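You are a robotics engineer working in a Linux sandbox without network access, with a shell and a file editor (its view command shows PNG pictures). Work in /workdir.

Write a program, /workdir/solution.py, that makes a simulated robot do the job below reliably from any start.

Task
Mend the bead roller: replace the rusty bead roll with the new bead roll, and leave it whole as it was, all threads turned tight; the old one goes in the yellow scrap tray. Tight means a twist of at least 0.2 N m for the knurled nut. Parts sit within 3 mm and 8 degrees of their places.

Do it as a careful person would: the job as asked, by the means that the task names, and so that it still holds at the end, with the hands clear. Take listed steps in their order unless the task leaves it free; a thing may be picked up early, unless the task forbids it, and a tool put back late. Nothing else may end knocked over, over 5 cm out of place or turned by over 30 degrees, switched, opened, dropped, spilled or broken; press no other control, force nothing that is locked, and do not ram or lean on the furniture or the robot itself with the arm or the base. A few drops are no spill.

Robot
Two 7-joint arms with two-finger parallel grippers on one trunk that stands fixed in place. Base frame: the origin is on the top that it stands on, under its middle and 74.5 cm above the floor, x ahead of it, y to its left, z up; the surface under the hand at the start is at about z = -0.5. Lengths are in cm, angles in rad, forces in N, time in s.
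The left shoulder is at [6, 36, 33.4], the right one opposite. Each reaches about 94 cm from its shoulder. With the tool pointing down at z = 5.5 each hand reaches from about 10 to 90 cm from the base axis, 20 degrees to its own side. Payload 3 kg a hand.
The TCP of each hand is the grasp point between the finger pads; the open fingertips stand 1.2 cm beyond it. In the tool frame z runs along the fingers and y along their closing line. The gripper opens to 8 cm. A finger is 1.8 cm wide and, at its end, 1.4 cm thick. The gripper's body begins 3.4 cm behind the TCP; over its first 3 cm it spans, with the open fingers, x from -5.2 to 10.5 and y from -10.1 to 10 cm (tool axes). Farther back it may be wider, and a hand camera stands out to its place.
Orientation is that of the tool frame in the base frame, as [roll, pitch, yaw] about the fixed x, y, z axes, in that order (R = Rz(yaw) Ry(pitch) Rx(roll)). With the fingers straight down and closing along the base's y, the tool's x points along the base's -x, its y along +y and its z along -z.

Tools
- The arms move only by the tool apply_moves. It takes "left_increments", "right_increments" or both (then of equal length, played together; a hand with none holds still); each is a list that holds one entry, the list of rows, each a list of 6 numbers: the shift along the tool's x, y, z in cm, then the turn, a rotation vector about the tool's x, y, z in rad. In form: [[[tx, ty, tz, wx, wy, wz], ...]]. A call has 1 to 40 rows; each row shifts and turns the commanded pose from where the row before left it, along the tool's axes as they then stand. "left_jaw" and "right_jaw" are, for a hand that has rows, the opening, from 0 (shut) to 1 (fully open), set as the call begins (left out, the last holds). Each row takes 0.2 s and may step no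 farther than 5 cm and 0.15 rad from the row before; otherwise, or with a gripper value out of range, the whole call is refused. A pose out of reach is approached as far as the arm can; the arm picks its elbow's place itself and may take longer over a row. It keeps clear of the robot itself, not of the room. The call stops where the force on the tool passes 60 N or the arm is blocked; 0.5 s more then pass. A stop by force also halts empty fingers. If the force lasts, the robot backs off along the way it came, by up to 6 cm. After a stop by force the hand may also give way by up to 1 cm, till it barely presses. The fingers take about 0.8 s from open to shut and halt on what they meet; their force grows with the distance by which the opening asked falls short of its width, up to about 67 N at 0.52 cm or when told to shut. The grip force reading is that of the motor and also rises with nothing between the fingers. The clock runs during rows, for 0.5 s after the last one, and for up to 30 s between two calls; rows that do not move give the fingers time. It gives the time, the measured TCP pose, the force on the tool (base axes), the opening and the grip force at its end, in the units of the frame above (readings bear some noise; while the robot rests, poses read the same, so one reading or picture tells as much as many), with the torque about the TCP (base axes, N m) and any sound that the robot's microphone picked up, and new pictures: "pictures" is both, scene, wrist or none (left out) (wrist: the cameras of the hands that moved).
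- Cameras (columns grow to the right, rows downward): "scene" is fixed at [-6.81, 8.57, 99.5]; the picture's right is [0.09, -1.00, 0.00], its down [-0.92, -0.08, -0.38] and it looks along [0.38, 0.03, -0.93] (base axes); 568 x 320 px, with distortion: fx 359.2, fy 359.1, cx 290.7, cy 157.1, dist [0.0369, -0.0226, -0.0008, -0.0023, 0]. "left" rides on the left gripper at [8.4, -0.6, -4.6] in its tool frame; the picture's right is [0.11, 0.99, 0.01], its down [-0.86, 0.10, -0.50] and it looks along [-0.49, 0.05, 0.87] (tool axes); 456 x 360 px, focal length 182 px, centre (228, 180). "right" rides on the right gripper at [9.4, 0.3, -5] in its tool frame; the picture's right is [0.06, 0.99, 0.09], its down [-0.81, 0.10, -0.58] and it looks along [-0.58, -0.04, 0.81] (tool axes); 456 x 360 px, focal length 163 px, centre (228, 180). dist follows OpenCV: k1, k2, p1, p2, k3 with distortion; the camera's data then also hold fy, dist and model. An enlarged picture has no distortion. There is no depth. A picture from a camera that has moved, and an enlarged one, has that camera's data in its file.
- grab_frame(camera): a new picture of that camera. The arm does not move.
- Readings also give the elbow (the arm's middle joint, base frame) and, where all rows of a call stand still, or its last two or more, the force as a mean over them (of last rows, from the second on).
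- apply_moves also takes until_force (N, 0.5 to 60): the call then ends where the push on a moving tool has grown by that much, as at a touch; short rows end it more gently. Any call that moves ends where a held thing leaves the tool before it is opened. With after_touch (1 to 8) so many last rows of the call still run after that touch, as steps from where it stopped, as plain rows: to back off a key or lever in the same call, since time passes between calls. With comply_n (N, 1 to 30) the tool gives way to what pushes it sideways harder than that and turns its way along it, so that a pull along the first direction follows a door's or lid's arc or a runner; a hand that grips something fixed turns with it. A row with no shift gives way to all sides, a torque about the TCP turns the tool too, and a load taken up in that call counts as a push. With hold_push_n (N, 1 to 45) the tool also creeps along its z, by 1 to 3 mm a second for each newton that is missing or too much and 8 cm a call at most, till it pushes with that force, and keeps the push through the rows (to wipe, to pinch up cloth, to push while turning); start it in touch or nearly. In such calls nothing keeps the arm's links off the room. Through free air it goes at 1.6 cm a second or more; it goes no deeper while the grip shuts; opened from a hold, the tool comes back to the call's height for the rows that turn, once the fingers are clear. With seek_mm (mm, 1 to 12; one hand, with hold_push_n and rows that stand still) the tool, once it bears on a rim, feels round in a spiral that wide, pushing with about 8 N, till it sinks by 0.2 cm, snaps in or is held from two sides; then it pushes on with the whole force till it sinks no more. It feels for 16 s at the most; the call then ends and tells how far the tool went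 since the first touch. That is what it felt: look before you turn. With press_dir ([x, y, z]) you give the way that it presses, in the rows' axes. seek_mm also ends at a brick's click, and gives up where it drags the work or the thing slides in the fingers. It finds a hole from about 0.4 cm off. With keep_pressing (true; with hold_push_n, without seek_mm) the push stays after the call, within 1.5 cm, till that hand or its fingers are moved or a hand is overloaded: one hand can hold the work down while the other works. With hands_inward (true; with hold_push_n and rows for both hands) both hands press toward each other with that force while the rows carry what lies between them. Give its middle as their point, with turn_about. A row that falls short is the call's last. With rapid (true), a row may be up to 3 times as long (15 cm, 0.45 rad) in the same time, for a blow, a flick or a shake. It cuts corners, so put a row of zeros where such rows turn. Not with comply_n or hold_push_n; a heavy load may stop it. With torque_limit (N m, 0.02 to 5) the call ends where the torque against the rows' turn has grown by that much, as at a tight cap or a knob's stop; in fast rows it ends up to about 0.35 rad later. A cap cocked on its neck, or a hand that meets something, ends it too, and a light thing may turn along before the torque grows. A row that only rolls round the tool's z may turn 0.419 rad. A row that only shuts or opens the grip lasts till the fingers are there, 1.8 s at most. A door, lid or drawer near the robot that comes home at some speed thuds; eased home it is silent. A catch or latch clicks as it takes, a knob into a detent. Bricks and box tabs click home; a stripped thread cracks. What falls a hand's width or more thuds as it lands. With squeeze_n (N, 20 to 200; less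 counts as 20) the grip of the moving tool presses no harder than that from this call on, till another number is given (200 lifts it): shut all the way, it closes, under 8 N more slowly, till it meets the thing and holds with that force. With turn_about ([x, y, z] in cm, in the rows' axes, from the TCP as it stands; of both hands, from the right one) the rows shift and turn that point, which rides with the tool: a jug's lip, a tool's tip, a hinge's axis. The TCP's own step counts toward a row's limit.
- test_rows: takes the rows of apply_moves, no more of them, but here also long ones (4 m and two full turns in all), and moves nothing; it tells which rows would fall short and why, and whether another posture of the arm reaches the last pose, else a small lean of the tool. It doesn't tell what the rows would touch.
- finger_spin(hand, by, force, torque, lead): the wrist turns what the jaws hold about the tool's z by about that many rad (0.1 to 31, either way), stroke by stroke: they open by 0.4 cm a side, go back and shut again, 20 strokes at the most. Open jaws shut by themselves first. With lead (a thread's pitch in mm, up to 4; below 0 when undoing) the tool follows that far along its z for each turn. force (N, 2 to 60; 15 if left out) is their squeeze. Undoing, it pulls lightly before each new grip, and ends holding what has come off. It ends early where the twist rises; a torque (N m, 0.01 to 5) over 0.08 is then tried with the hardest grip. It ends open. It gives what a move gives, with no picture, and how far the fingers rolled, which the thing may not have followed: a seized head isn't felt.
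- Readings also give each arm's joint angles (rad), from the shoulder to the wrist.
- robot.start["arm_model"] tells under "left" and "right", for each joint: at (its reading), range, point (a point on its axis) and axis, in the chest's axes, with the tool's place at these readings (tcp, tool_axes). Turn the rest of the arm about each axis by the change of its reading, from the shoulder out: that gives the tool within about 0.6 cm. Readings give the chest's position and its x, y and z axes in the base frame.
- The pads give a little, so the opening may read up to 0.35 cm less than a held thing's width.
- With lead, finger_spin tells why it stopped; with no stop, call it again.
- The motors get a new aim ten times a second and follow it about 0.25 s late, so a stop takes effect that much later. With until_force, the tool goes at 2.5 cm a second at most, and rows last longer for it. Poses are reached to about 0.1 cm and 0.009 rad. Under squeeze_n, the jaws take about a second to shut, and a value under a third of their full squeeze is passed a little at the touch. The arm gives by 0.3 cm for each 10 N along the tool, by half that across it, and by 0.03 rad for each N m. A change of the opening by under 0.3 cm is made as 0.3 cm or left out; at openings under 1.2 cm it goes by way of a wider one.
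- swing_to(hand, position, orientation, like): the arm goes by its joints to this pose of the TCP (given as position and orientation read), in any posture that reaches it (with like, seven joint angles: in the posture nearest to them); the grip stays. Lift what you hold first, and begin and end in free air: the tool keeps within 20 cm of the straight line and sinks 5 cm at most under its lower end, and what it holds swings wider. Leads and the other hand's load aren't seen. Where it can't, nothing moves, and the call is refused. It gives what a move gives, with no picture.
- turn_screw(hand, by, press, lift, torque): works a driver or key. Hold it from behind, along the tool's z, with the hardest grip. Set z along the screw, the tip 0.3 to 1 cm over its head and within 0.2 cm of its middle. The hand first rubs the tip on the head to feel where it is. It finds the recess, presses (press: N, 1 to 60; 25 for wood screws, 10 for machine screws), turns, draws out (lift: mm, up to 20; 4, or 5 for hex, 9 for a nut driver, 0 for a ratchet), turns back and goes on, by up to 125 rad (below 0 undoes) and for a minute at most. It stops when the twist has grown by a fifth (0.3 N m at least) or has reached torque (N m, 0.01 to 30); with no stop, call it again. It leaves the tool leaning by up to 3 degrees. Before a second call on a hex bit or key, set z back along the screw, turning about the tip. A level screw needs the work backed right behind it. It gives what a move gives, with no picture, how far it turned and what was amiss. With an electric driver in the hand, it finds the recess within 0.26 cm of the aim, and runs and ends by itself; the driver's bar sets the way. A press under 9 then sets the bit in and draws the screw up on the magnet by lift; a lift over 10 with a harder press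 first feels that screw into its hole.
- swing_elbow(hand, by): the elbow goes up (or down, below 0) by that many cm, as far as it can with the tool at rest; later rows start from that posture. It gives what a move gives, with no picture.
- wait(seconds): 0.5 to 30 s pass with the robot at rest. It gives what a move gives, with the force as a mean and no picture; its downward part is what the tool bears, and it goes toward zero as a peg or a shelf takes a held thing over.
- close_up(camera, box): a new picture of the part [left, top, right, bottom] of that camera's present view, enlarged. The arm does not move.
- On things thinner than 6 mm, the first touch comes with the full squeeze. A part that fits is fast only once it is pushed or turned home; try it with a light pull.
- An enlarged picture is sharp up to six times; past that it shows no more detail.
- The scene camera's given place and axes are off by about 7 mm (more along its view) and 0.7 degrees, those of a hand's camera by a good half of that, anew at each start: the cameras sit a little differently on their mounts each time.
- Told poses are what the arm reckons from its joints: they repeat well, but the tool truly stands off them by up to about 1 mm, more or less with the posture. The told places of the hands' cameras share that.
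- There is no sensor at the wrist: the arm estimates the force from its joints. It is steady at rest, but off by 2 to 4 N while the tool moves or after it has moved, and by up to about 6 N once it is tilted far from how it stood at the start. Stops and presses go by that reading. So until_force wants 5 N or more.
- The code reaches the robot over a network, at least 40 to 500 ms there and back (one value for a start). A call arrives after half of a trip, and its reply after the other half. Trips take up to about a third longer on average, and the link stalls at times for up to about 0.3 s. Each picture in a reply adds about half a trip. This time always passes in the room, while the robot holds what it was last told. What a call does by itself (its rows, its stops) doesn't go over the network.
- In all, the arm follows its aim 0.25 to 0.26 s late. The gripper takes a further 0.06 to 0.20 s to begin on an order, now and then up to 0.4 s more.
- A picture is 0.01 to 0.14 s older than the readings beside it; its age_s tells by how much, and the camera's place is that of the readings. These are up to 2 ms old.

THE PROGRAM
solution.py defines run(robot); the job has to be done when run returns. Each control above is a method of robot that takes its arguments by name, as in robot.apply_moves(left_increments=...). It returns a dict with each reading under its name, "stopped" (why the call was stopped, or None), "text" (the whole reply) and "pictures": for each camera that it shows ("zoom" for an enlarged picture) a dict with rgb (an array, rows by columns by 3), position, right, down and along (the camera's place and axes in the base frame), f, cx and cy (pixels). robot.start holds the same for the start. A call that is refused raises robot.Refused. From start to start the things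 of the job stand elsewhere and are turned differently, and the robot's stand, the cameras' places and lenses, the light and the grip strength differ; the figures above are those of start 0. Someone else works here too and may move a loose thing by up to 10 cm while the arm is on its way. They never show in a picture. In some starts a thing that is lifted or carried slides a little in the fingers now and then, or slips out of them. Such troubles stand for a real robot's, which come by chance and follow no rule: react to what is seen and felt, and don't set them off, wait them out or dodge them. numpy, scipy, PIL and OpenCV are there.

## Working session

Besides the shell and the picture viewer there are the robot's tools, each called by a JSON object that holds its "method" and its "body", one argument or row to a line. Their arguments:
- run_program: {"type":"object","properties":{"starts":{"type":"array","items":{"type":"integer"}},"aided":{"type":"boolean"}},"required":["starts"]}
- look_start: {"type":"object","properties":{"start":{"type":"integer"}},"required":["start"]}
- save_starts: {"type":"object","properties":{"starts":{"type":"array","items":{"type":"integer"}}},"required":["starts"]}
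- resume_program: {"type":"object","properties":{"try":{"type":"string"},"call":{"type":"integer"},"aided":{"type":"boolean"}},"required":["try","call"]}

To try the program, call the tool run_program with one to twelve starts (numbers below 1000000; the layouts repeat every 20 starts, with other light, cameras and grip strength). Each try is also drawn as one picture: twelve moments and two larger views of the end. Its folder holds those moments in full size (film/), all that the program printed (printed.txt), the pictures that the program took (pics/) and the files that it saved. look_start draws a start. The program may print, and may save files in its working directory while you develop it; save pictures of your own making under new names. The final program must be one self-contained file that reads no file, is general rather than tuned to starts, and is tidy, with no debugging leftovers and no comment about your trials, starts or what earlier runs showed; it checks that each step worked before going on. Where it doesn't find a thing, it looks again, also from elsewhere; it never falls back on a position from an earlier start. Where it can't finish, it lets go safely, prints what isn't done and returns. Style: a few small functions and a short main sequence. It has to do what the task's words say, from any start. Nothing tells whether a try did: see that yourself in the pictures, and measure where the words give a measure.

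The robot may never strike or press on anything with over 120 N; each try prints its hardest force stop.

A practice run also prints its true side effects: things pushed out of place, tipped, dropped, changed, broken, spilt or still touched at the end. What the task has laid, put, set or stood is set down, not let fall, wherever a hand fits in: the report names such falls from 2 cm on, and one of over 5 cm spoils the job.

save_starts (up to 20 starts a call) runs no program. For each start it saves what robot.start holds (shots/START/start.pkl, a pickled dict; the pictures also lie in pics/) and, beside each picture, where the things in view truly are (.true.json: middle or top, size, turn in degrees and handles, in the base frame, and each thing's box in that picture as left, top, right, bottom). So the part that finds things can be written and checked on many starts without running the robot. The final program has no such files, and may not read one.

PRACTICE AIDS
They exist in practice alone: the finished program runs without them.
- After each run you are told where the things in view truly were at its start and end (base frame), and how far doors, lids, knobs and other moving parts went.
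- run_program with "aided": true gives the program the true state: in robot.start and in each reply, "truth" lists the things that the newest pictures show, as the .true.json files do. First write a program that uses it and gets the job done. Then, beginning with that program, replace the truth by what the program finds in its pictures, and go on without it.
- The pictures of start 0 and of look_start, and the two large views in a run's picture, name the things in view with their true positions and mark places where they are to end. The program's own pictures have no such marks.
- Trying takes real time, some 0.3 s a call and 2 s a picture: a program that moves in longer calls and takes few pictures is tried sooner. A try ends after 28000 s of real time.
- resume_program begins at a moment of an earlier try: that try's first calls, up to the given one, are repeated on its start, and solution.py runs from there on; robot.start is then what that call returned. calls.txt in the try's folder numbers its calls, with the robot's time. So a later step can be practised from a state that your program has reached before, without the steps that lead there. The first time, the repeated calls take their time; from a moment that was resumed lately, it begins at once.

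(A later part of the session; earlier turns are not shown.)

View /tmp/a.png

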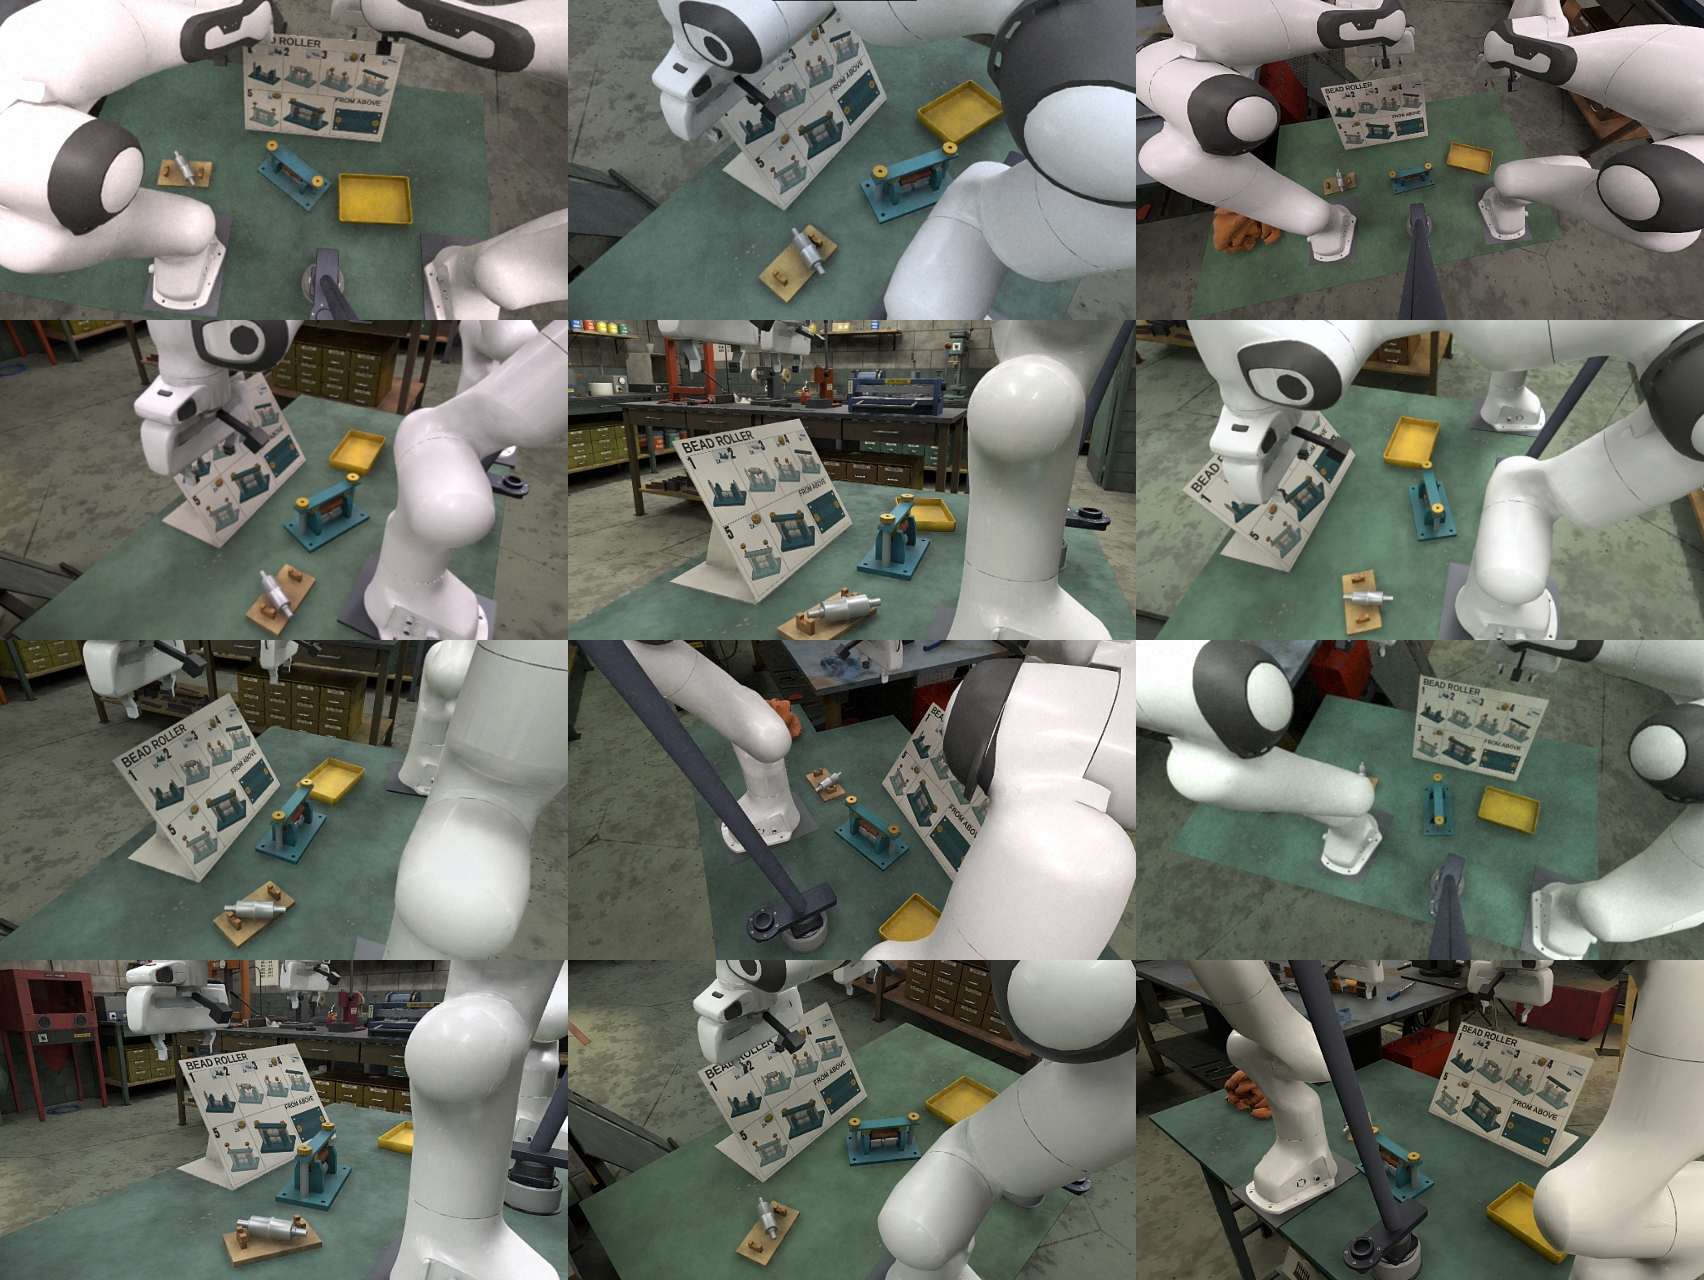

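View /tmp/b.png

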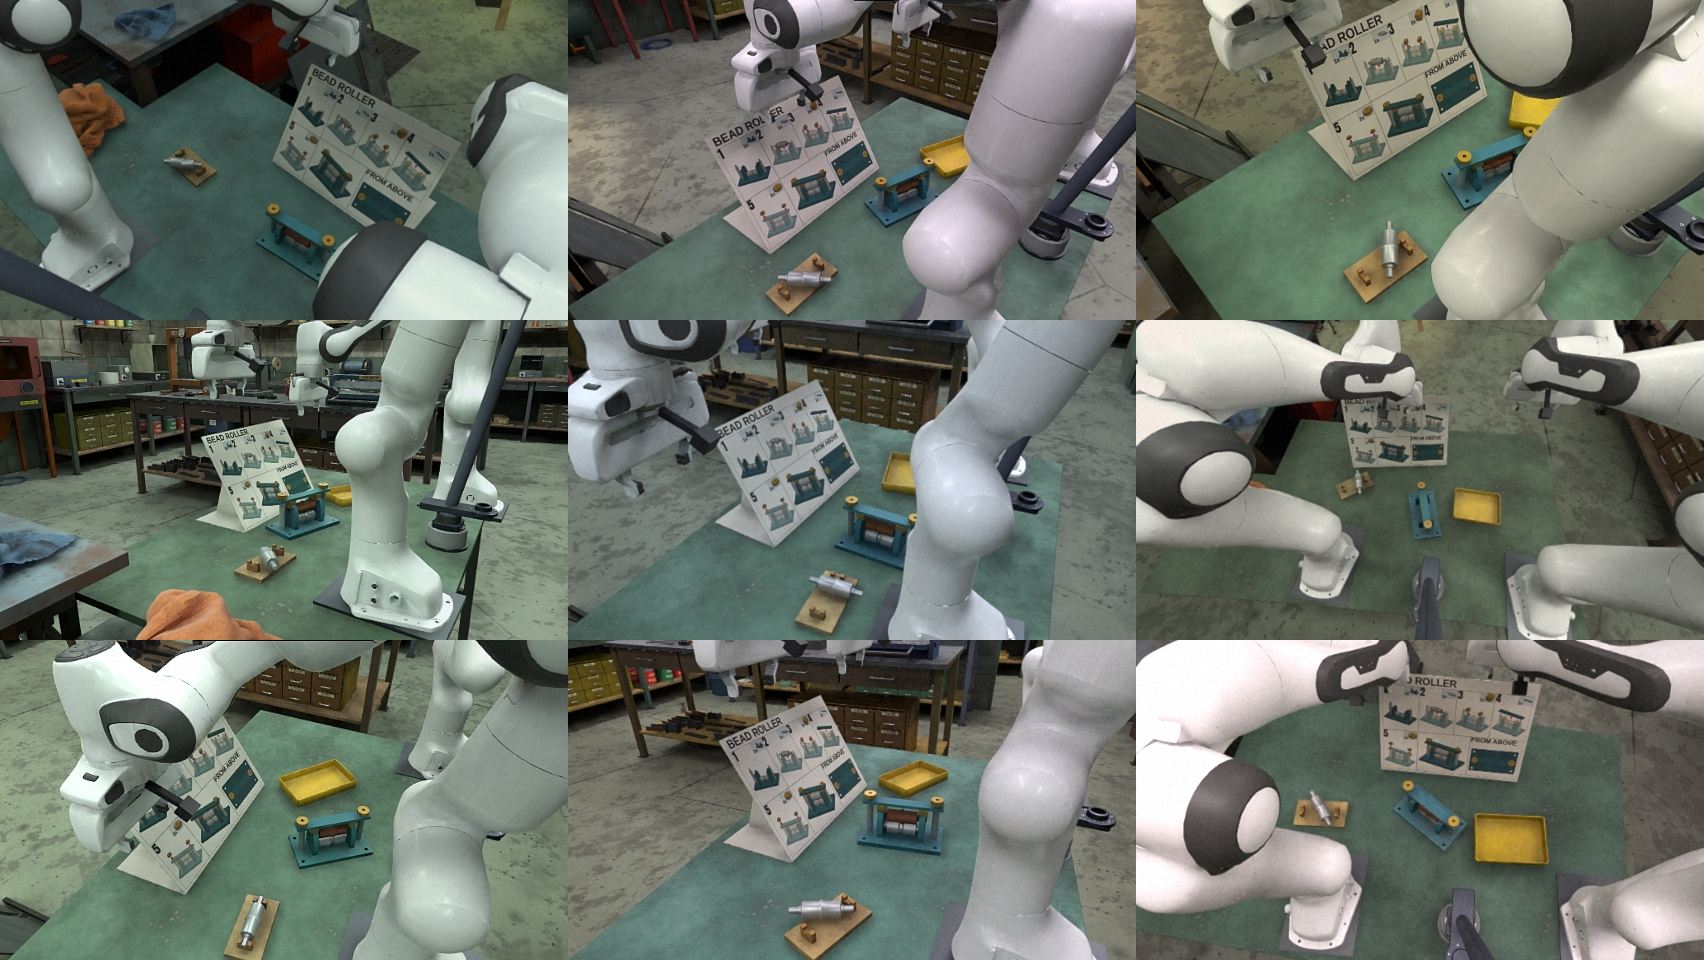

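```bash
cd /workdir; python3 -c "
import json,glob,pickle
for s in range(20):
    seen={}
    for f in sorted(glob.glob(f'shots/{s}/pics/*.true.json')):
        for t in json.load(open(f))['things']: seen[t['name']]=t
    d=pickle.load(open(f'shots/{s}/start.pkl','rb'))
    g=lambda n:(seen[n].get('centre',seen[n].get('top')),seen[n]['yaw']) if n in seen else None
    print(s,'F',g('bead roller frame'),seen['bead roller frame']['size'][0],'N',g('new bead roll'),'R',g('roll rest'),'T',g('yellow scrap tray'),'L',g('bead roller leaflet'))
    print('    ',d['left_position'],d['right_position'],d['left_orientation'],d['pictures']['scene']['position'],d['pictures']['left']['f'],d['pictures']['right']['f'],set(seen)-{'bead roller frame','new bead roll','roll rest','yellow scrap tray','bead roller leaflet','bridge bar','knurled nut','bearing keeper','rusty bead roll','scrap tray'})
"
```

```text
0 F ([28.7, 10.1, 5.0], -125.0) 19.7 N ([27.6, 41.7, 2.5], 37.0) R ([26.8, 41.9, 1.3], -88.0) T ([23.7, -13.0, -0.1], -87.0) L ([52.5, 5.5, 12.8], -91.0)
     [49.53, 27.13, 30.34] [48.26, -5.18, 39.39] [-3.141, 0.0, 3.14] [-6.81  8.57 99.5 ] 182.4 162.8 set()
1 F ([22.5, 11.0, 5.3], -125.0) 20.0 N ([32.1, 36.6, 2.8], 157.0) R ([32.9, 38.7, 1.6], -96.0) T ([22.3, -15.7, 0.2], -111.0) L ([51.7, 9.4, 13.1], -92.0)
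     [46.84, 32.93, 30.54] [61.52, -13.35, 32.68] [-3.14, 0.0, -3.14] [ 4.82 62.22 82.17] 165.3 171.9 set()
2 F ([21.3, 1.1, 5.2], -82.0) 19.1 N ([23.5, 33.4, 2.8], -167.0) R None T ([28.1, -27.1, 0.3], -112.0) L ([51.5, 12.4, 13.2], -85.0)
     [55.78, 4.93, 35.51] [41.89, -33.07, 34.62] [-3.141, 0.0, -3.14] [-9.84 -0.71 88.19] 171.9 193.6 set()
3 F ([28.9, 21.4, 4.7], -115.0) 19.6 N ([28.5, 47.1, 2.2], 152.0) R ([27.7, 45.9, 1.0], -93.0) T ([33.1, -11.4, -0.3], -88.0) L ([56.7, 19.9, 12.5], -92.0)
     [38.16, 48.17, 32.08] [58.11, 7.05, 34.74] [-3.141, 0.0, -3.141] [ 2.92 83.63 64.98] 164.4 165.0 set()
4 F ([27.5, 10.3, 5.3], -90.0) 19.4 N ([28.1, 37.6, 2.9], -138.0) R None T ([27.6, -16.2, 0.3], -70.0) L ([52.9, 17.2, 13.2], -91.0)
     [53.78, 31.51, 38.64] [65.45, -11.47, 39.13] [-3.142, 0.002, 3.142] [ 7.1  89.8  36.29] 161.3 187.9 set()
5 F ([23.1, 11.1, 4.9], -70.0) 18.7 N ([32.5, 39.7, 2.6], -172.0) R ([34.4, 39.9, 1.4], -66.0) T ([33.5, -14.1, 0.1], -93.0) L ([61.7, 14.3, 13.0], -94.0)
     [42.89, 35.56, 37.45] [61.37, -15.76, 35.02] [-3.14, 0.0, -3.138] [13.89 70.26 80.37] 184.8 160.0 set()
6 F ([35.9, 1.4, 4.8], -98.0) 19.3 N ([35.0, 27.8, 2.4], 17.0) R ([35.5, 26.8, 1.2], -118.0) T ([32.0, -24.5, -0.1], -106.0) L ([57.6, 1.4, 12.7], -95.0)
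     [56.48, 17.97, 37.15] [48.79, -26.8, 30.69] [3.14, 0.0, 3.141] [14.07 70.04 59.8 ] 166.9 177.7 set()
7 F ([26.4, 15.1, 5.2], -75.0) 19.0 N ([25.9, 40.6, 2.8], -161.0) R ([25.3, 42.3, 1.6], -89.0) T None L ([49.1, 11.8, 13.2], -96.0)
     [40.53, 38.61, 37.14] [58.14, -2.23, 38.28] [3.141, 0.0, -3.142] [ -9.39 -41.38  79.88] 183.5 177.2 set()
8 F ([23.2, 11.6, 5.0], -159.0) 19.4 N ([25.7, 43.4, 2.6], -156.0) R None T ([31.7, -12.9, 0.1], -89.0) L ([52.9, 8.8, 13.0], -85.0)
     [49.13, 43.55, 37.55] [61.38, 0.67, 31.54] [3.142, 0.0, 3.141] [-10.16   2.15  88.21] 185.3 160.5 set()
9 F ([37.5, 18.6, 5.2], -76.0) 19.9 N ([32.0, 41.4, 2.7], 21.0) R ([32.0, 41.4, 1.5], -123.0) T None L ([59.2, 10.1, 13.0], -91.0)
     [53.14, 38.67, 30.14] [62.82, -14.5, 37.39] [3.141, 0.002, 3.141] [-4.13 85.59 38.65] 190.3 159.2 set()
10 F ([33.5, 10.3, 5.0], -133.0) 18.5 N ([39.7, 44.8, 2.7], 154.0) R ([38.0, 46.1, 1.6], -76.0) T ([24.6, -18.5, 0.3], -99.0) L ([58.8, 16.8, 13.2], -90.0)
     [46.78, 33.4, 35.56] [60.48, -14.79, 28.83] [3.141, 0.0, 3.141] [-3.21 70.05 76.01] 173.0 196.1 set()
11 F ([19.0, 18.1, 4.9], -96.0) 19.0 N ([27.3, 42.0, 2.5], -164.0) R ([29.0, 41.6, 1.3], -129.0) T ([27.2, -17.2, 0.0], -97.0) L ([58.0, 9.8, 12.9], -93.0)
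     [41.95, 52.48, 36.42] [47.92, 7.21, 37.98] [-3.14, -0.002, -3.142] [-37.37 -38.25  68.48] 167.9 161.1 {'shop rag'}
12 F ([35.7, -2.0, 5.1], -86.0) 18.6 N ([35.4, 38.4, 2.8], -59.0) R None T None L ([61.6, -0.9, 13.2], -94.0)
     [58.26, 12.99, 38.61] [51.28, -37.7, 34.76] [-3.141, 0.0, -3.138] [ -8.16 -31.11  93.87] 164.7 186.3 set()
13 F ([34.1, 8.2, 4.5], -111.0) 19.0 N ([36.6, 43.3, 2.1], 34.0) R ([37.6, 43.3, 0.9], -94.0) T ([32.2, -17.9, -0.4], -115.0) L ([58.4, 20.9, 12.5], -92.0)
     [53.98, 27.27, 30.16] [49.4, -18.51, 34.12] [3.142, 0.0, 3.142] [-3.96 74.03 69.67] 187.1 170.1 set()
14 F ([28.2, 11.6, 5.3], -105.0) 19.6 N ([27.6, 40.8, 2.9], -38.0) R ([26.3, 42.8, 1.7], -92.0) T ([35.9, -14.0, 0.3], -54.0) L ([56.5, 14.6, 13.2], -90.0)
     [52.23, 40.22, 32.43] [62.21, -8.0, 33.82] [3.141, 0.0, -3.14] [-5.3  61.98 78.41] 168.4 177.1 set()
15 F ([38.8, 10.3, 4.9], -108.0) 20.0 N ([31.8, 37.9, 2.4], 140.0) R ([33.2, 37.0, 1.2], -90.0) T ([36.8, -21.9, -0.2], -122.0) L ([59.7, 2.8, 12.6], -90.0)
     [49.72, 29.57, 39.53] [51.67, -14.6, 30.44] [3.141, 0.0, -3.141] [-21.45 112.72  48.21] 162.6 195.7 set()
16 F ([21.6, 15.5, 4.5], -5.0) 19.0 N ([25.3, 33.3, 2.1], -179.0) R ([26.1, 35.3, 1.0], -90.0) T ([23.0, -18.1, -0.4], -82.0) L ([50.7, 3.2, 12.5], -98.0)
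     [45.17, 49.73, 33.45] [66.49, -4.57, 37.31] [3.141, 0.0, 3.141] [ 3.07 85.92 62.58] 171.5 169.1 {'shop rag'}
17 F ([25.1, 5.2, 5.0], -163.0) 19.2 N ([34.2, 34.6, 2.6], 22.0) R ([33.3, 36.5, 1.4], -51.0) T ([31.5, -15.1, 0.1], -90.0) L ([55.6, 21.2, 12.9], -79.0)
     [48.02, 19.94, 32.8] [51.8, -24.15, 35.68] [-3.142, 0.0, 3.141] [-8.98  1.17 88.98] 167.3 192.2 set()
18 F ([25.8, 10.5, 5.0], -144.0) 19.0 N ([33.8, 38.3, 2.9], 97.0) R ([33.9, 38.3, 1.4], -83.0) T ([36.2, -11.2, 0.1], -130.0) L ([60.8, 15.6, 13.0], -91.0)
     [49.96, 42.07, 28.38] [55.66, -5.93, 32.01] [-3.141, 0.0, 3.14] [11.82 75.33 73.37] 171.3 173.3 set()
19 F ([31.6, 9.6, 5.3], -169.0) 19.4 N ([35.8, 41.5, 2.9], 27.0) R ([33.8, 42.1, 1.7], -108.0) T ([38.2, -21.6, 0.3], -114.0) L ([59.8, 8.3, 13.2], -90.0)
     [52.95, 31.65, 39.56] [53.78, -9.7, 36.0] [3.141, 0.0, 3.141] [ 7.74 87.07 53.79] 197.3 176.8 set()
```

```bash
mkdir -p /workdir/dev && cd /workdir && cat > dev/base.py <<'EOF'
import pickle
import numpy as np
import cv2
from scipy.spatial.transform import Rotation as Rot

def down(yaw, tilt=0.0):
    """fingers down; tool x points along heading yaw; tilt about tool y"""
    return (Rot.from_euler('z', yaw) * Rot.from_euler('x', np.pi) * Rot.from_euler('y', tilt)).as_matrix()

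class Arm:
    def __init__(s, robot, name):
        s.robot, s.name, s.r = robot, name, robot.start
    @property
    def p(s): return np.array(s.r[s.name + '_position'], float)
    @property
    def R(s): return Rot.from_euler('xyz', s.r[s.name + '_orientation']).as_matrix()
    @property
    def q(s): return np.array(s.r[s.name + '_joint angles'])
    @property
    def w(s): return s.r[s.name + '_gripper_width']
    @property
    def F(s): return np.array(s.r[s.name + '_ft_force'])
    def rows(s, rows, jaw=None, **kw):
        kw[s.name + '_increments'] = [[list(map(float, r)) for r in rows]]
        if jaw is not None: kw[s.name + '_jaw'] = float(jaw) / 8
        s.r = s.robot.apply_moves(**kw)
        return s.r
    def go(s, p, R=None, step=4.0, turn=0.14, **kw):
        p0, R0 = s.p, s.R
        R = R0 if R is None else R
        rv = Rot.from_matrix(R0.T @ R).as_rotvec()
        d = np.array(p, float) - p0
        n = int(min(40, max(1, np.ceil(np.linalg.norm(d) / step), np.ceil(np.linalg.norm(rv) / turn))))
        rows = []
        for i in range(n):
            Ri = R0 @ Rot.from_rotvec(rv * i / n).as_matrix()
            rows.append(list(Ri.T @ d / n) + list(rv / n))
        s.rows(rows, **kw)
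        print(s.name, 'go', np.round(p, 2), 'err', np.round(s.p - p, 2), np.round(Rot.from_matrix(R.T @ s.R).as_rotvec(), 3), 'F', s.F, 'w', s.w, 'q', s.q, s.r['stopped'], s.r['clock'])
        return s.r

def truth(r, name):
    t = r['truth']
    t = t['things'] if isinstance(t, dict) else t
    return [x for x in t if x['name'] == name]

def project(pic, P):
    d = np.atleast_2d(P) - np.array(pic['position'])
    z = d @ np.array(pic['along'])
    return np.stack([pic['cx'] + pic['f'] * (d @ np.array(pic['right'])) / z, pic['cy'] + pic['f'] * (d @ np.array(pic['down'])) / z], 1)

def zoom_on(robot, cam, pic, P, radius):
    u = project(pic, P)[0]
    r = radius * pic['f'] / ((np.array(P) - pic['position']) @ pic['along'])
    h, w = pic['rgb'].shape[:2]
    box = [max(0, u[0] - r), max(0, u[1] - r * h / w), min(w, u[0] + r), min(h, u[1] + r * h / w)]
    return robot.close_up(camera=cam, box=[int(b) for b in box])
EOF
cat dev/base.py > solution.py; cat >> solution.py <<'EOF'

def run(robot):
    L, Rr = Arm(robot, 'left'), Arm(robot, 'right')
    print(robot.start['truth'])
    fr = truth(robot.start, 'bead roller frame')[0]
    c = np.array(fr['centre']); 
    lf = np.array(truth(robot.start, 'bead roller leaflet')[0]['centre'])
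    nr = np.array(truth(robot.start, 'new bead roll')[0]['centre'])
    Rr.go([40, -35, 38])
    r = L.go([lf[0] - 15, lf[1], 30], down(np.pi, -0.35), pictures='wrist')
    print(r['text'])
    pic = r['pictures']['left']
    for dy in (13, 0, -13):
        for d in (np.array([4, 0, 5]), np.array([-4, 0, -6])):
            r = zoom_on(robot, 'left', pic, lf + d + [0, dy, 0], 9)
    print(r['text'], {k: v for k, v in r['pictures']['zoom'].items() if k != 'rgb'}, r['pictures']['zoom']['rgb'].shape)
    a = np.radians(fr['yaw'])
    for yaw, tilt, h, back in ((a - np.pi / 2, 0, 15, 0), (a - np.pi / 2, -0.6, 8, 9), (a, 0, 16, 3), (a - 0.8, -0.3, 14, 5)):
        r = L.go([c[0] + back * np.cos(yaw), c[1] + back * np.sin(yaw), 22], down(yaw, tilt))
        r = L.go([c[0] + back * np.cos(yaw), c[1] + back * np.sin(yaw), h + (4 if tilt < -.5 else 0)], down(yaw, tilt), pictures='wrist')
        zoom_on(robot, 'left', r['pictures']['left'], c, 12)
        L.go([*L.p[:2], 22])
    r = L.go([nr[0], nr[1], 22], down(np.pi))
    r = L.go([nr[0], nr[1], 10], down(np.pi), pictures='wrist')
    zoom_on(robot, 'left', r['pictures']['left'], nr, 10)
EOF
```

```text
(no output)
```

{"method": "run_program", "body": {
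  "starts": [0],
  "aided": true
}}

```text
start 0: the program ran to its end; ended at 32 s after 27 calls; force stops 0; side effects: none; picture: runs/002_start0/film.png
truly, at the start (base frame, cm): bead roller frame middle [28.7, 10.1, 5.0], turned -125.0 degrees; new bead roll middle [27.6, 41.7, 2.5], turned 37.0 degrees; bridge bar middle [28.7, 10.1, 9.2], turned -125.0 degrees; bearing keeper middle [31.6, 14.1, 7.6], turned -125.0 degrees; knurled nut middle [33.3, 16.6, 10.4], turned -103.0 degrees; knurled nut middle [24.2, 3.6, 10.4], turned -163.0 degrees; rusty bead roll middle [28.7, 10.1, 5.7], turned -125.0 degrees; yellow scrap tray top [23.7, -13.0, -0.1], turned -87.0 degrees; bead roller leaflet middle [52.5, 5.5, 12.8], turned -91.0 degrees; roll rest middle [26.8, 41.9, 1.3], turned -88.0 degrees
truly, at the end (base frame, cm): bead roller frame middle [28.7, 10.1, 5.0], turned -125.0 degrees; new bead roll middle [27.6, 41.7, 2.5], turned 37.0 degrees; bridge bar middle [28.7, 10.1, 9.2], turned -125.0 degrees; bearing keeper middle [31.6, 14.1, 7.6], turned -125.0 degrees; bearing keeper middle [25.9, 6.1, 7.6], turned -125.0 degrees; knurled nut middle [33.3, 16.6, 10.4], turned -103.0 degrees; knurled nut middle [24.2, 3.6, 10.4], turned -163.0 degrees; rusty bead roll middle [28.7, 10.1, 5.7], turned -125.0 degrees; yellow scrap tray top [23.7, -13.0, -0.1], turned -87.0 degrees; bead roller leaflet middle [52.5, 5.5, 12.8], turned -91.0 degrees; roll rest middle [26.8, 41.9, 1.3], turned -88.0 degrees; scrap tray middle [23.7, -13.0, 1.1], turned -87.0 degrees
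 and cy of its own {'position': array([28.18,  4.91, 31.41]), 'right': array([-0.1018,  0.9936, -0.0473]), 'down': array([0.6401, 0.1019, 0.7615]), 'along': array([ 0.7615,  0.0473, -0.6465]), 'f': 772.5, 'cx': 564.7, 'cy': 360.0, 'age_s': 0.044} (360, 456, 3)
left go [28.7 10.1 22. ] err [0.09 0.06 0.1 ] [0.002 0.    0.007] F [0.3 0.1 0.5] w 8.0 q [ 0.583 -0.471  0.295  2.847  0.197  0.757  0.086] None 8.9
left go [28.7 10.1 15. ] err [-0.04 -0.02 -0.01] [ 0.001  0.005 -0.003] F [-0.2 -0.2  0.4] w 8.0 q [ 0.553 -0.243  0.342  2.892  0.176  0.49   0.122] None 10.1
left go [28.66 10.08 22.  ] err [-0.03  0.06 -0.03] [ 0.002 -0.003 -0.002] F [ 0.2 -0.6 -1.4] w 8.0 q [ 0.579 -0.471  0.304  2.848  0.201  0.756  0.098] None 11.8
left go [21.33 15.26 22.  ] err [ 3.78 -2.73  0.08] [-0.003  0.307  0.006] F [-0.4 -0.3 -0.9] w 8.0 q [-0.044 -1.723  1.302  3.033  1.468  1.496 -0.545] None 15.2
left go [21.33 15.26 12.  ] err [ 3.79 -2.86  9.95] [-0.003  0.309  0.006] F [-0.5  0.2  0.2] w 8.0 q [-0.045 -1.717  1.307  3.028  1.471  1.494 -0.543] None 16.1
left go [25.12 12.4  22.  ] err [ 0.01  0.01 -0.04] [0. 0. 0.] F [-0.5 -0.2  0.6] w 8.0 q [-0.042 -1.705  1.304  3.03   1.466  1.482 -0.541] None 17.6
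left go [26.98  7.64 22.  ] err [0.06 0.02 0.05] [ 0.002 -0.003 -0.011] F [-0.5  0.7 -0.6] w 8.0 q [-0.365 -1.396  1.271  2.709  1.225  1.532  1.019] None 20.8
left go [26.98  7.64 16.  ] err [-0.02  0.07  0.03] [0.002 0.004 0.008] F [-0.1 -0.1  0. ] w 8.0 q [-0.37  -1.382  1.456  2.745  1.396  1.443  0.979] None 21.9
left go [26.96  7.71 22.  ] err [-0.03 -0.06  0.  ] [ 0.002  0.    -0.   ] F [-0.3  1.  -0.7] w 8.0 q [-0.361 -1.393  1.269  2.712  1.229  1.531  1.   ] None 23.6
left go [23.76  9.3  22.  ] err [-0.02  0.02 -0.05] [-0.     0.003 -0.004] F [ 1.4 -0.7  0.9] w 8.0 q [ 0.019 -1.468  1.319  2.889  1.175  1.264  0.45 ] None 25.8
left go [23.76  9.3  14.  ] err [0.02 0.05 0.01] [-0.001  0.001 -0.003] F [0.1 0.7 1.4] w 8.0 q [-0.005 -1.398  1.623  2.904  1.454  1.119  0.438] None 27.0
left go [23.78  9.35 22.  ] err [0.04 0.03 0.09] [ 0.001  0.002 -0.   ] F [-0.1 -0.1 -1.1] w 8.0 q [ 0.019 -1.464  1.314  2.89   1.171  1.262  0.449] None 28.7
left go [27.6 41.7 22. ] err [ -2.85 -25.06   0.08] [-0.024 -0.228 -0.119] F [-0.3 -0.6  0.2] w 8.0 q [-0.042 -1.714  1.269  3.03   1.234  1.524  0.183] None 30.3
left go [27.6 41.7 10. ] err [ -2.71 -24.88  11.97] [-0.024 -0.227 -0.121] F [-0.7 -0.5  0.9] w 8.0 q [-0.049 -1.721  1.276  3.033  1.243  1.529  0.175] None 31.2
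```

```bash
cd /workdir; ls runs/002_start0 runs/002_start0/pics; cat runs/002_start0/printed.txt | cut -c1-400 | head -70; cat runs/002_start0/calls.txt | cut -c1-200
cat > dev/mont.py <<'EOF'
import sys,glob,numpy as np
from PIL import Image, ImageDraw
out,cols,scale=sys.argv[1],int(sys.argv[2]),float(sys.argv[3])
fs=sys.argv[4:]
ims=[Image.open(f).convert('RGB') for f in fs]
ims=[i.resize((int(i.width*scale),int(i.height*scale)),Image.LANCZOS) for i in ims]
w=max(i.width for i in ims);h=max(i.height for i in ims)
M=Image.new('RGB',(w*cols,h*((len(ims)+cols-1)//cols)))
for k,(i,f) in enumerate(zip(ims,fs)):
    ImageDraw.Draw(i).text((2,2),'/'.join(f.split('/')[-3:]),fill=(255,0,255))
    M.paste(i,(w*(k%cols),h*(k//cols)))
M.save(out)
EOF
python3 dev/mont.py /tmp/a.png 4 1 runs/002_start0/pics/*.png
```

```text
runs/002_start0:
calls.txt
film
film.png
pics
printed.txt
solution.py

runs/002_start0/pics:
000_left.json
000_left.png
000_right.json
000_right.png
000_scene.json
000_scene.png
002_left.json
002_left.png
003_zoom.json
003_zoom.png
004_zoom.json
004_zoom.png
006_zoom.json
006_zoom.png
007_zoom.json
007_zoom.png
008_zoom.json
008_zoom.png
009_zoom.json
009_zoom.png
011_left.json
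011_left.png
012_zoom.json
012_zoom.png
016_left.json
016_left.png
018_zoom.json
018_zoom.png
021_left.json
021_left.png
023_zoom.json
023_zoom.png
026_left.json
026_left.png
028_zoom.json
028_zoom.png
031_left.json
031_left.png
032_zoom.json
032_zoom.png
[{'name': 'bead roller frame', 'centre': [28.7, 10.1, 5.0], 'size': [19.7, 10.8, 10.9], 'yaw': -125.0, 'tilt': 0, 'foot_top_z': [-0.5, 10.4]}, {'name': 'new bead roll', 'centre': [27.6, 41.7, 2.5], 'size': [11.8, 3.6, 3.6], 'yaw': 37.0, 'tilt': 12, 'foot_top_z': [0.0, 5.0]}, {'name': 'bridge bar', 'centre': [28.7, 10.1, 9.2], 'size': [18.9, 3.0, 0.8], 'yaw': -125.0, 'tilt': 0, 'foot_top_z': [8.8, 
right go [ 40 -35  38] err [-0.01 -0.04 -0.09] [-0.004 -0.001 -0.   ] F [ 0.4 -0.7  0.4] w 8.0 q [ 0.311 -0.716 -0.237  2.585 -0.159  1.26   0.178] None 2.2
left go [37.5  5.5 30. ] err [-0.01  0.03 -0.04] [-0.001 -0.002 -0.005] F [ 0.9  1.  -0.3] w 8.0 q [ 0.253 -0.469  0.588  2.655 -0.007  0.641  0.831] None 4.4
clock: 4.4
left_position: [37.49, 5.53, 29.96]
left_orientation: [-3.141, 0.352, -3.136]
left_ft_force: [0.9, 1.0, -0.3]
left_moment: [0.05, 0.23, -0.29]
left_gripper_width: 8.0
left_grasp_force: 0.1
left_joint angles: [0.253, -0.469, 0.588, 2.655, -0.007, 0.641, 0.831]
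left_elbow: [-3.01, 33.6, 64.69]
right_position: [39.99, -34.98, 37.94]
right_orientation: [3.142, 0.0, 3.141]
right_ft_force: [0.0, -1.5, 0.2]
right_moment: [0.21, 0.04, 0.02]
right_gripper_width: 8.0
right_grasp_force: 0.0
right_joint angles: [0.311, -0.714, -0.234, 2.583, -0.161, 1.262, 0.182]
right_elbow: [-7.3, -42.29, 62.6]
left joints allow a turn about the tool's z of: [4.887, -1.92]
chest position: [0.01, 0.01, 33.41]
chest axes: [[1.0, 0.0, 0.0], [0.0, 1.0, 0.0], [0.0, 0.0, 1.0]]
4.24 times; it has an f, cx and cy of its own {'position': array([28.18,  4.91, 31.41]), 'right': array([-0.1018,  0.9936, -0.0473]), 'down': array([0.6401, 0.1019, 0.7615]), 'along': array([ 0.7615,  0.0473, -0.6465]), 'f': 772.5, 'cx': 564.7, 'cy': 360.0, 'age_s': 0.044} (360, 456, 3)
left go [28.7 10.1 22. ] err [0.09 0.06 0.1 ] [0.002 0.    0.007] F [0.3 0.1 0.5] w 8.0 q [ 0.583 -0.471  0.295  2.847  0.197  0.757  0.086] None 8.9
left go [28.7 10.1 15. ] err [-0.04 -0.02 -0.01] [ 0.001  0.005 -0.003] F [-0.2 -0.2  0.4] w 8.0 q [ 0.553 -0.243  0.342  2.892  0.176  0.49   0.122] None 10.1
left go [28.66 10.08 22.  ] err [-0.03  0.06 -0.03] [ 0.002 -0.003 -0.002] F [ 0.2 -0.6 -1.4] w 8.0 q [ 0.579 -0.471  0.304  2.848  0.201  0.756  0.098] None 11.8
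left go [21.33 15.26 22.  ] err [ 3.78 -2.73  0.08] [-0.003  0.307  0.006] F [-0.4 -0.3 -0.9] w 8.0 q [-0.044 -1.723  1.302  3.033  1.468  1.496 -0.545] None 15.2
left go [21.33 15.26 12.  ] err [ 3.79 -2.86  9.95] [-0.003  0.309  0.006] F [-0.5  0.2  0.2] w 8.0 q [-0.045 -1.717  1.307  3.028  1.471  1.494 -0.543] None 16.1
left go [25.12 12.4  22.  ] err [ 0.01  0.01 -0.04] [0. 0. 0.] F [-0.5 -0.2  0.6] w 8.0 q [-0.042 -1.705  1.304  3.03   1.466  1.482 -0.541] None 17.6
left go [26.98  7.64 22.  ] err [0.06 0.02 0.05] [ 0.002 -0.003 -0.011] F [-0.5  0.7 -0.6] w 8.0 q [-0.365 -1.396  1.271  2.709  1.225  1.532  1.019] None 20.8
left go [26.98  7.64 16.  ] err [-0.02  0.07  0.03] [0.002 0.004 0.008] F [-0.1 -0.1  0. ] w 8.0 q [-0.37  -1.382  1.456  2.745  1.396  1.443  0.979] None 21.9
left go [26.96  7.71 22.  ] err [-0.03 -0.06  0.  ] [ 0.002  0.    -0.   ] F [-0.3  1.  -0.7] w 8.0 q [-0.361 -1.393  1.269  2.712  1.229  1.531  1.   ] None 23.6
left go [23.76  9.3  22.  ] err [-0.02  0.02 -0.05] [-0.     0.003 -0.004] F [ 1.4 -0.7  0.9] w 8.0 q [ 0.019 -1.468  1.319  2.889  1.175  1.264  0.45 ] None 25.8
left go [23.76  9.3  14.  ] err [0.02 0.05 0.01] [-0.001  0.001 -0.003] F [0.1 0.7 1.4] w 8.0 q [-0.005 -1.398  1.623  2.904  1.454  1.119  0.438] None 27.0
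left go [23.78  9.35 22.  ] err [0.04 0.03 0.09] [ 0.001  0.002 -0.   ] F [-0.1 -0.1 -1.1] w 8.0 q [ 0.019 -1.464  1.314  2.89   1.171  1.262  0.449] None 28.7
left go [27.6 41.7 22. ] err [ -2.85 -25.06   0.08] [-0.024 -0.228 -0.119] F [-0.3 -0.6  0.2] w 8.0 q [-0.042 -1.714  1.269  3.03   1.234  1.524  0.183] None 30.3
left go [27.6 41.7 10. ] err [ -2.71 -24.88  11.97] [-0.024 -0.227 -0.121] F [-0.7 -0.5  0.9] w 8.0 q [-0.049 -1.721  1.276  3.033  1.243  1.529  0.175] None 31.2
1 2.2 s apply_moves
2 4.4 s apply_moves
3 4.8 s close_up
4 5.2 s close_up
5 5.6 s close_up
6 6.0 s close_up
7 6.4 s close_up
8 6.8 s close_up
9 8.9 s apply_moves
10 10.1 s apply_moves
11 10.5 s close_up
12 11.8 s apply_moves
13 15.2 s apply_moves
14 16.1 s apply_moves
15 16.5 s close_up
16 17.6 s apply_moves
17 20.8 s apply_moves
18 21.9 s apply_moves
19 22.3 s close_up
20 23.6 s apply_moves
21 25.8 s apply_moves
22 27.0 s apply_moves
23 27.4 s close_up
24 28.7 s apply_moves
25 30.3 s apply_moves
26 31.2 s apply_moves
27 31.7 s close_up
```

View /tmp/a.png

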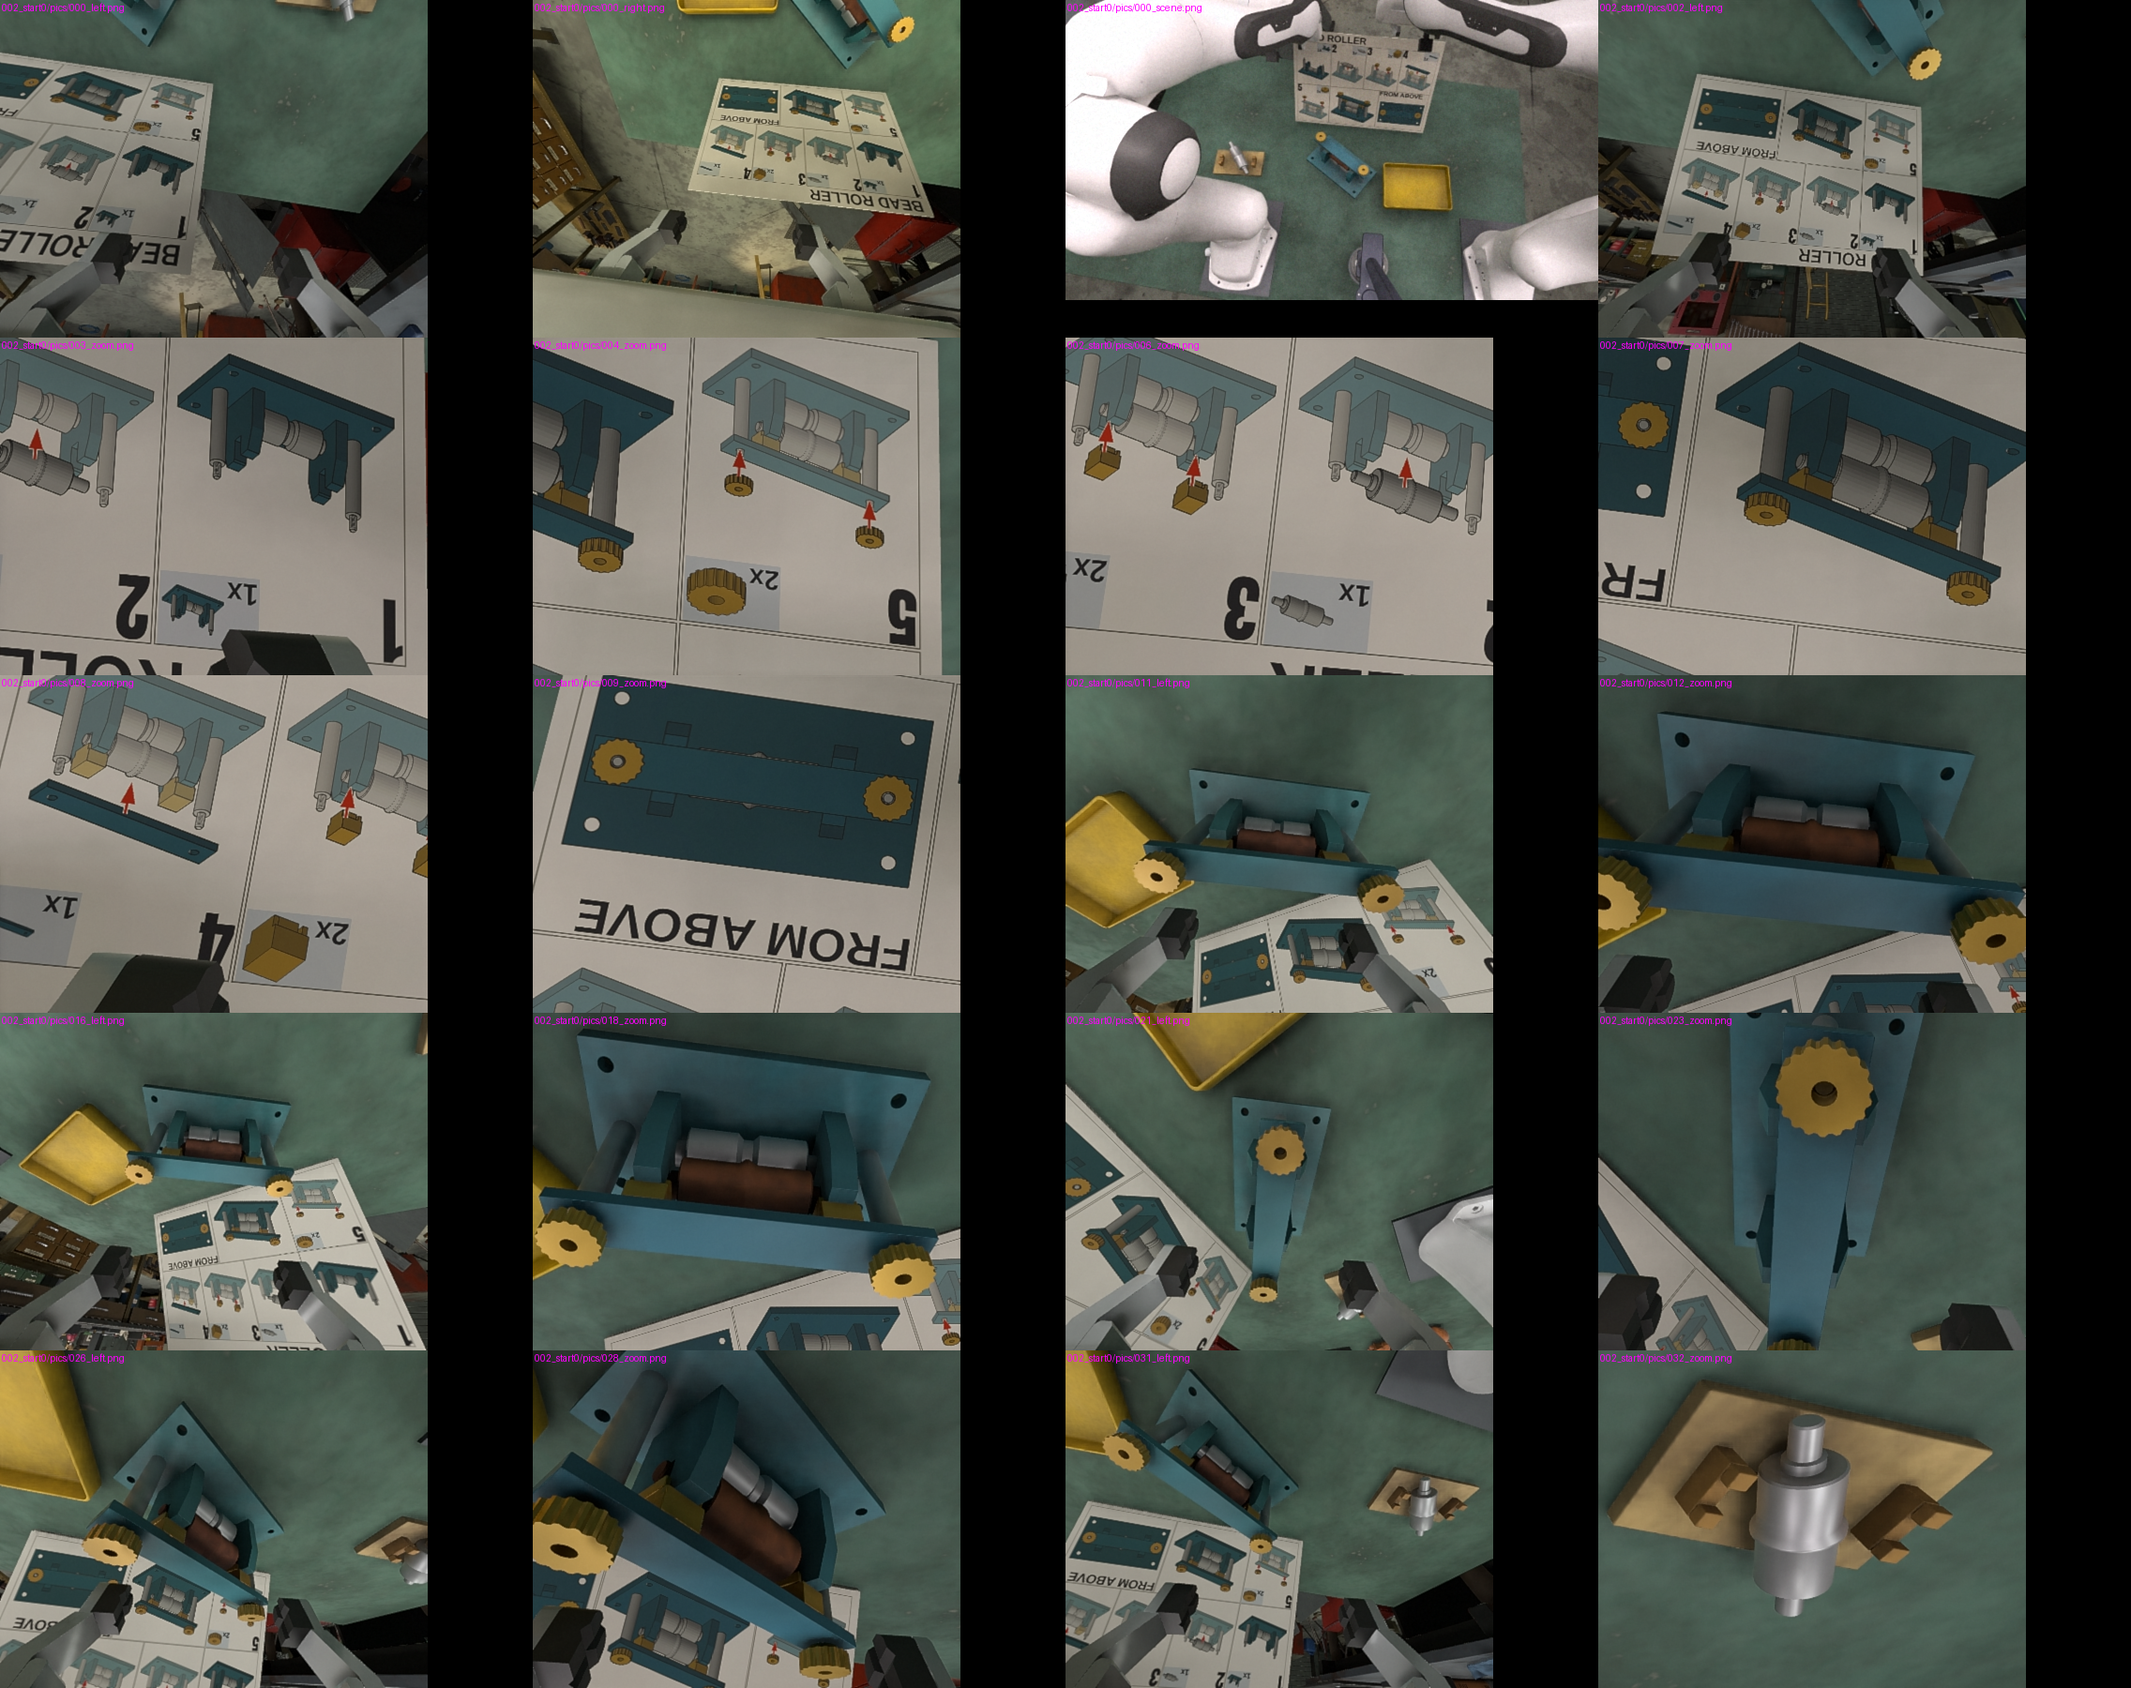

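```bash
cd /workdir; python3 dev/mont.py /tmp/a.png 2 2 runs/002_start0/pics/00{3,6,7,8}_zoom.png; python3 -c "
from PIL import Image
Image.open('/tmp/a.png').rotate(180).save('/tmp/a.png')"
```

```text
(no output)
```

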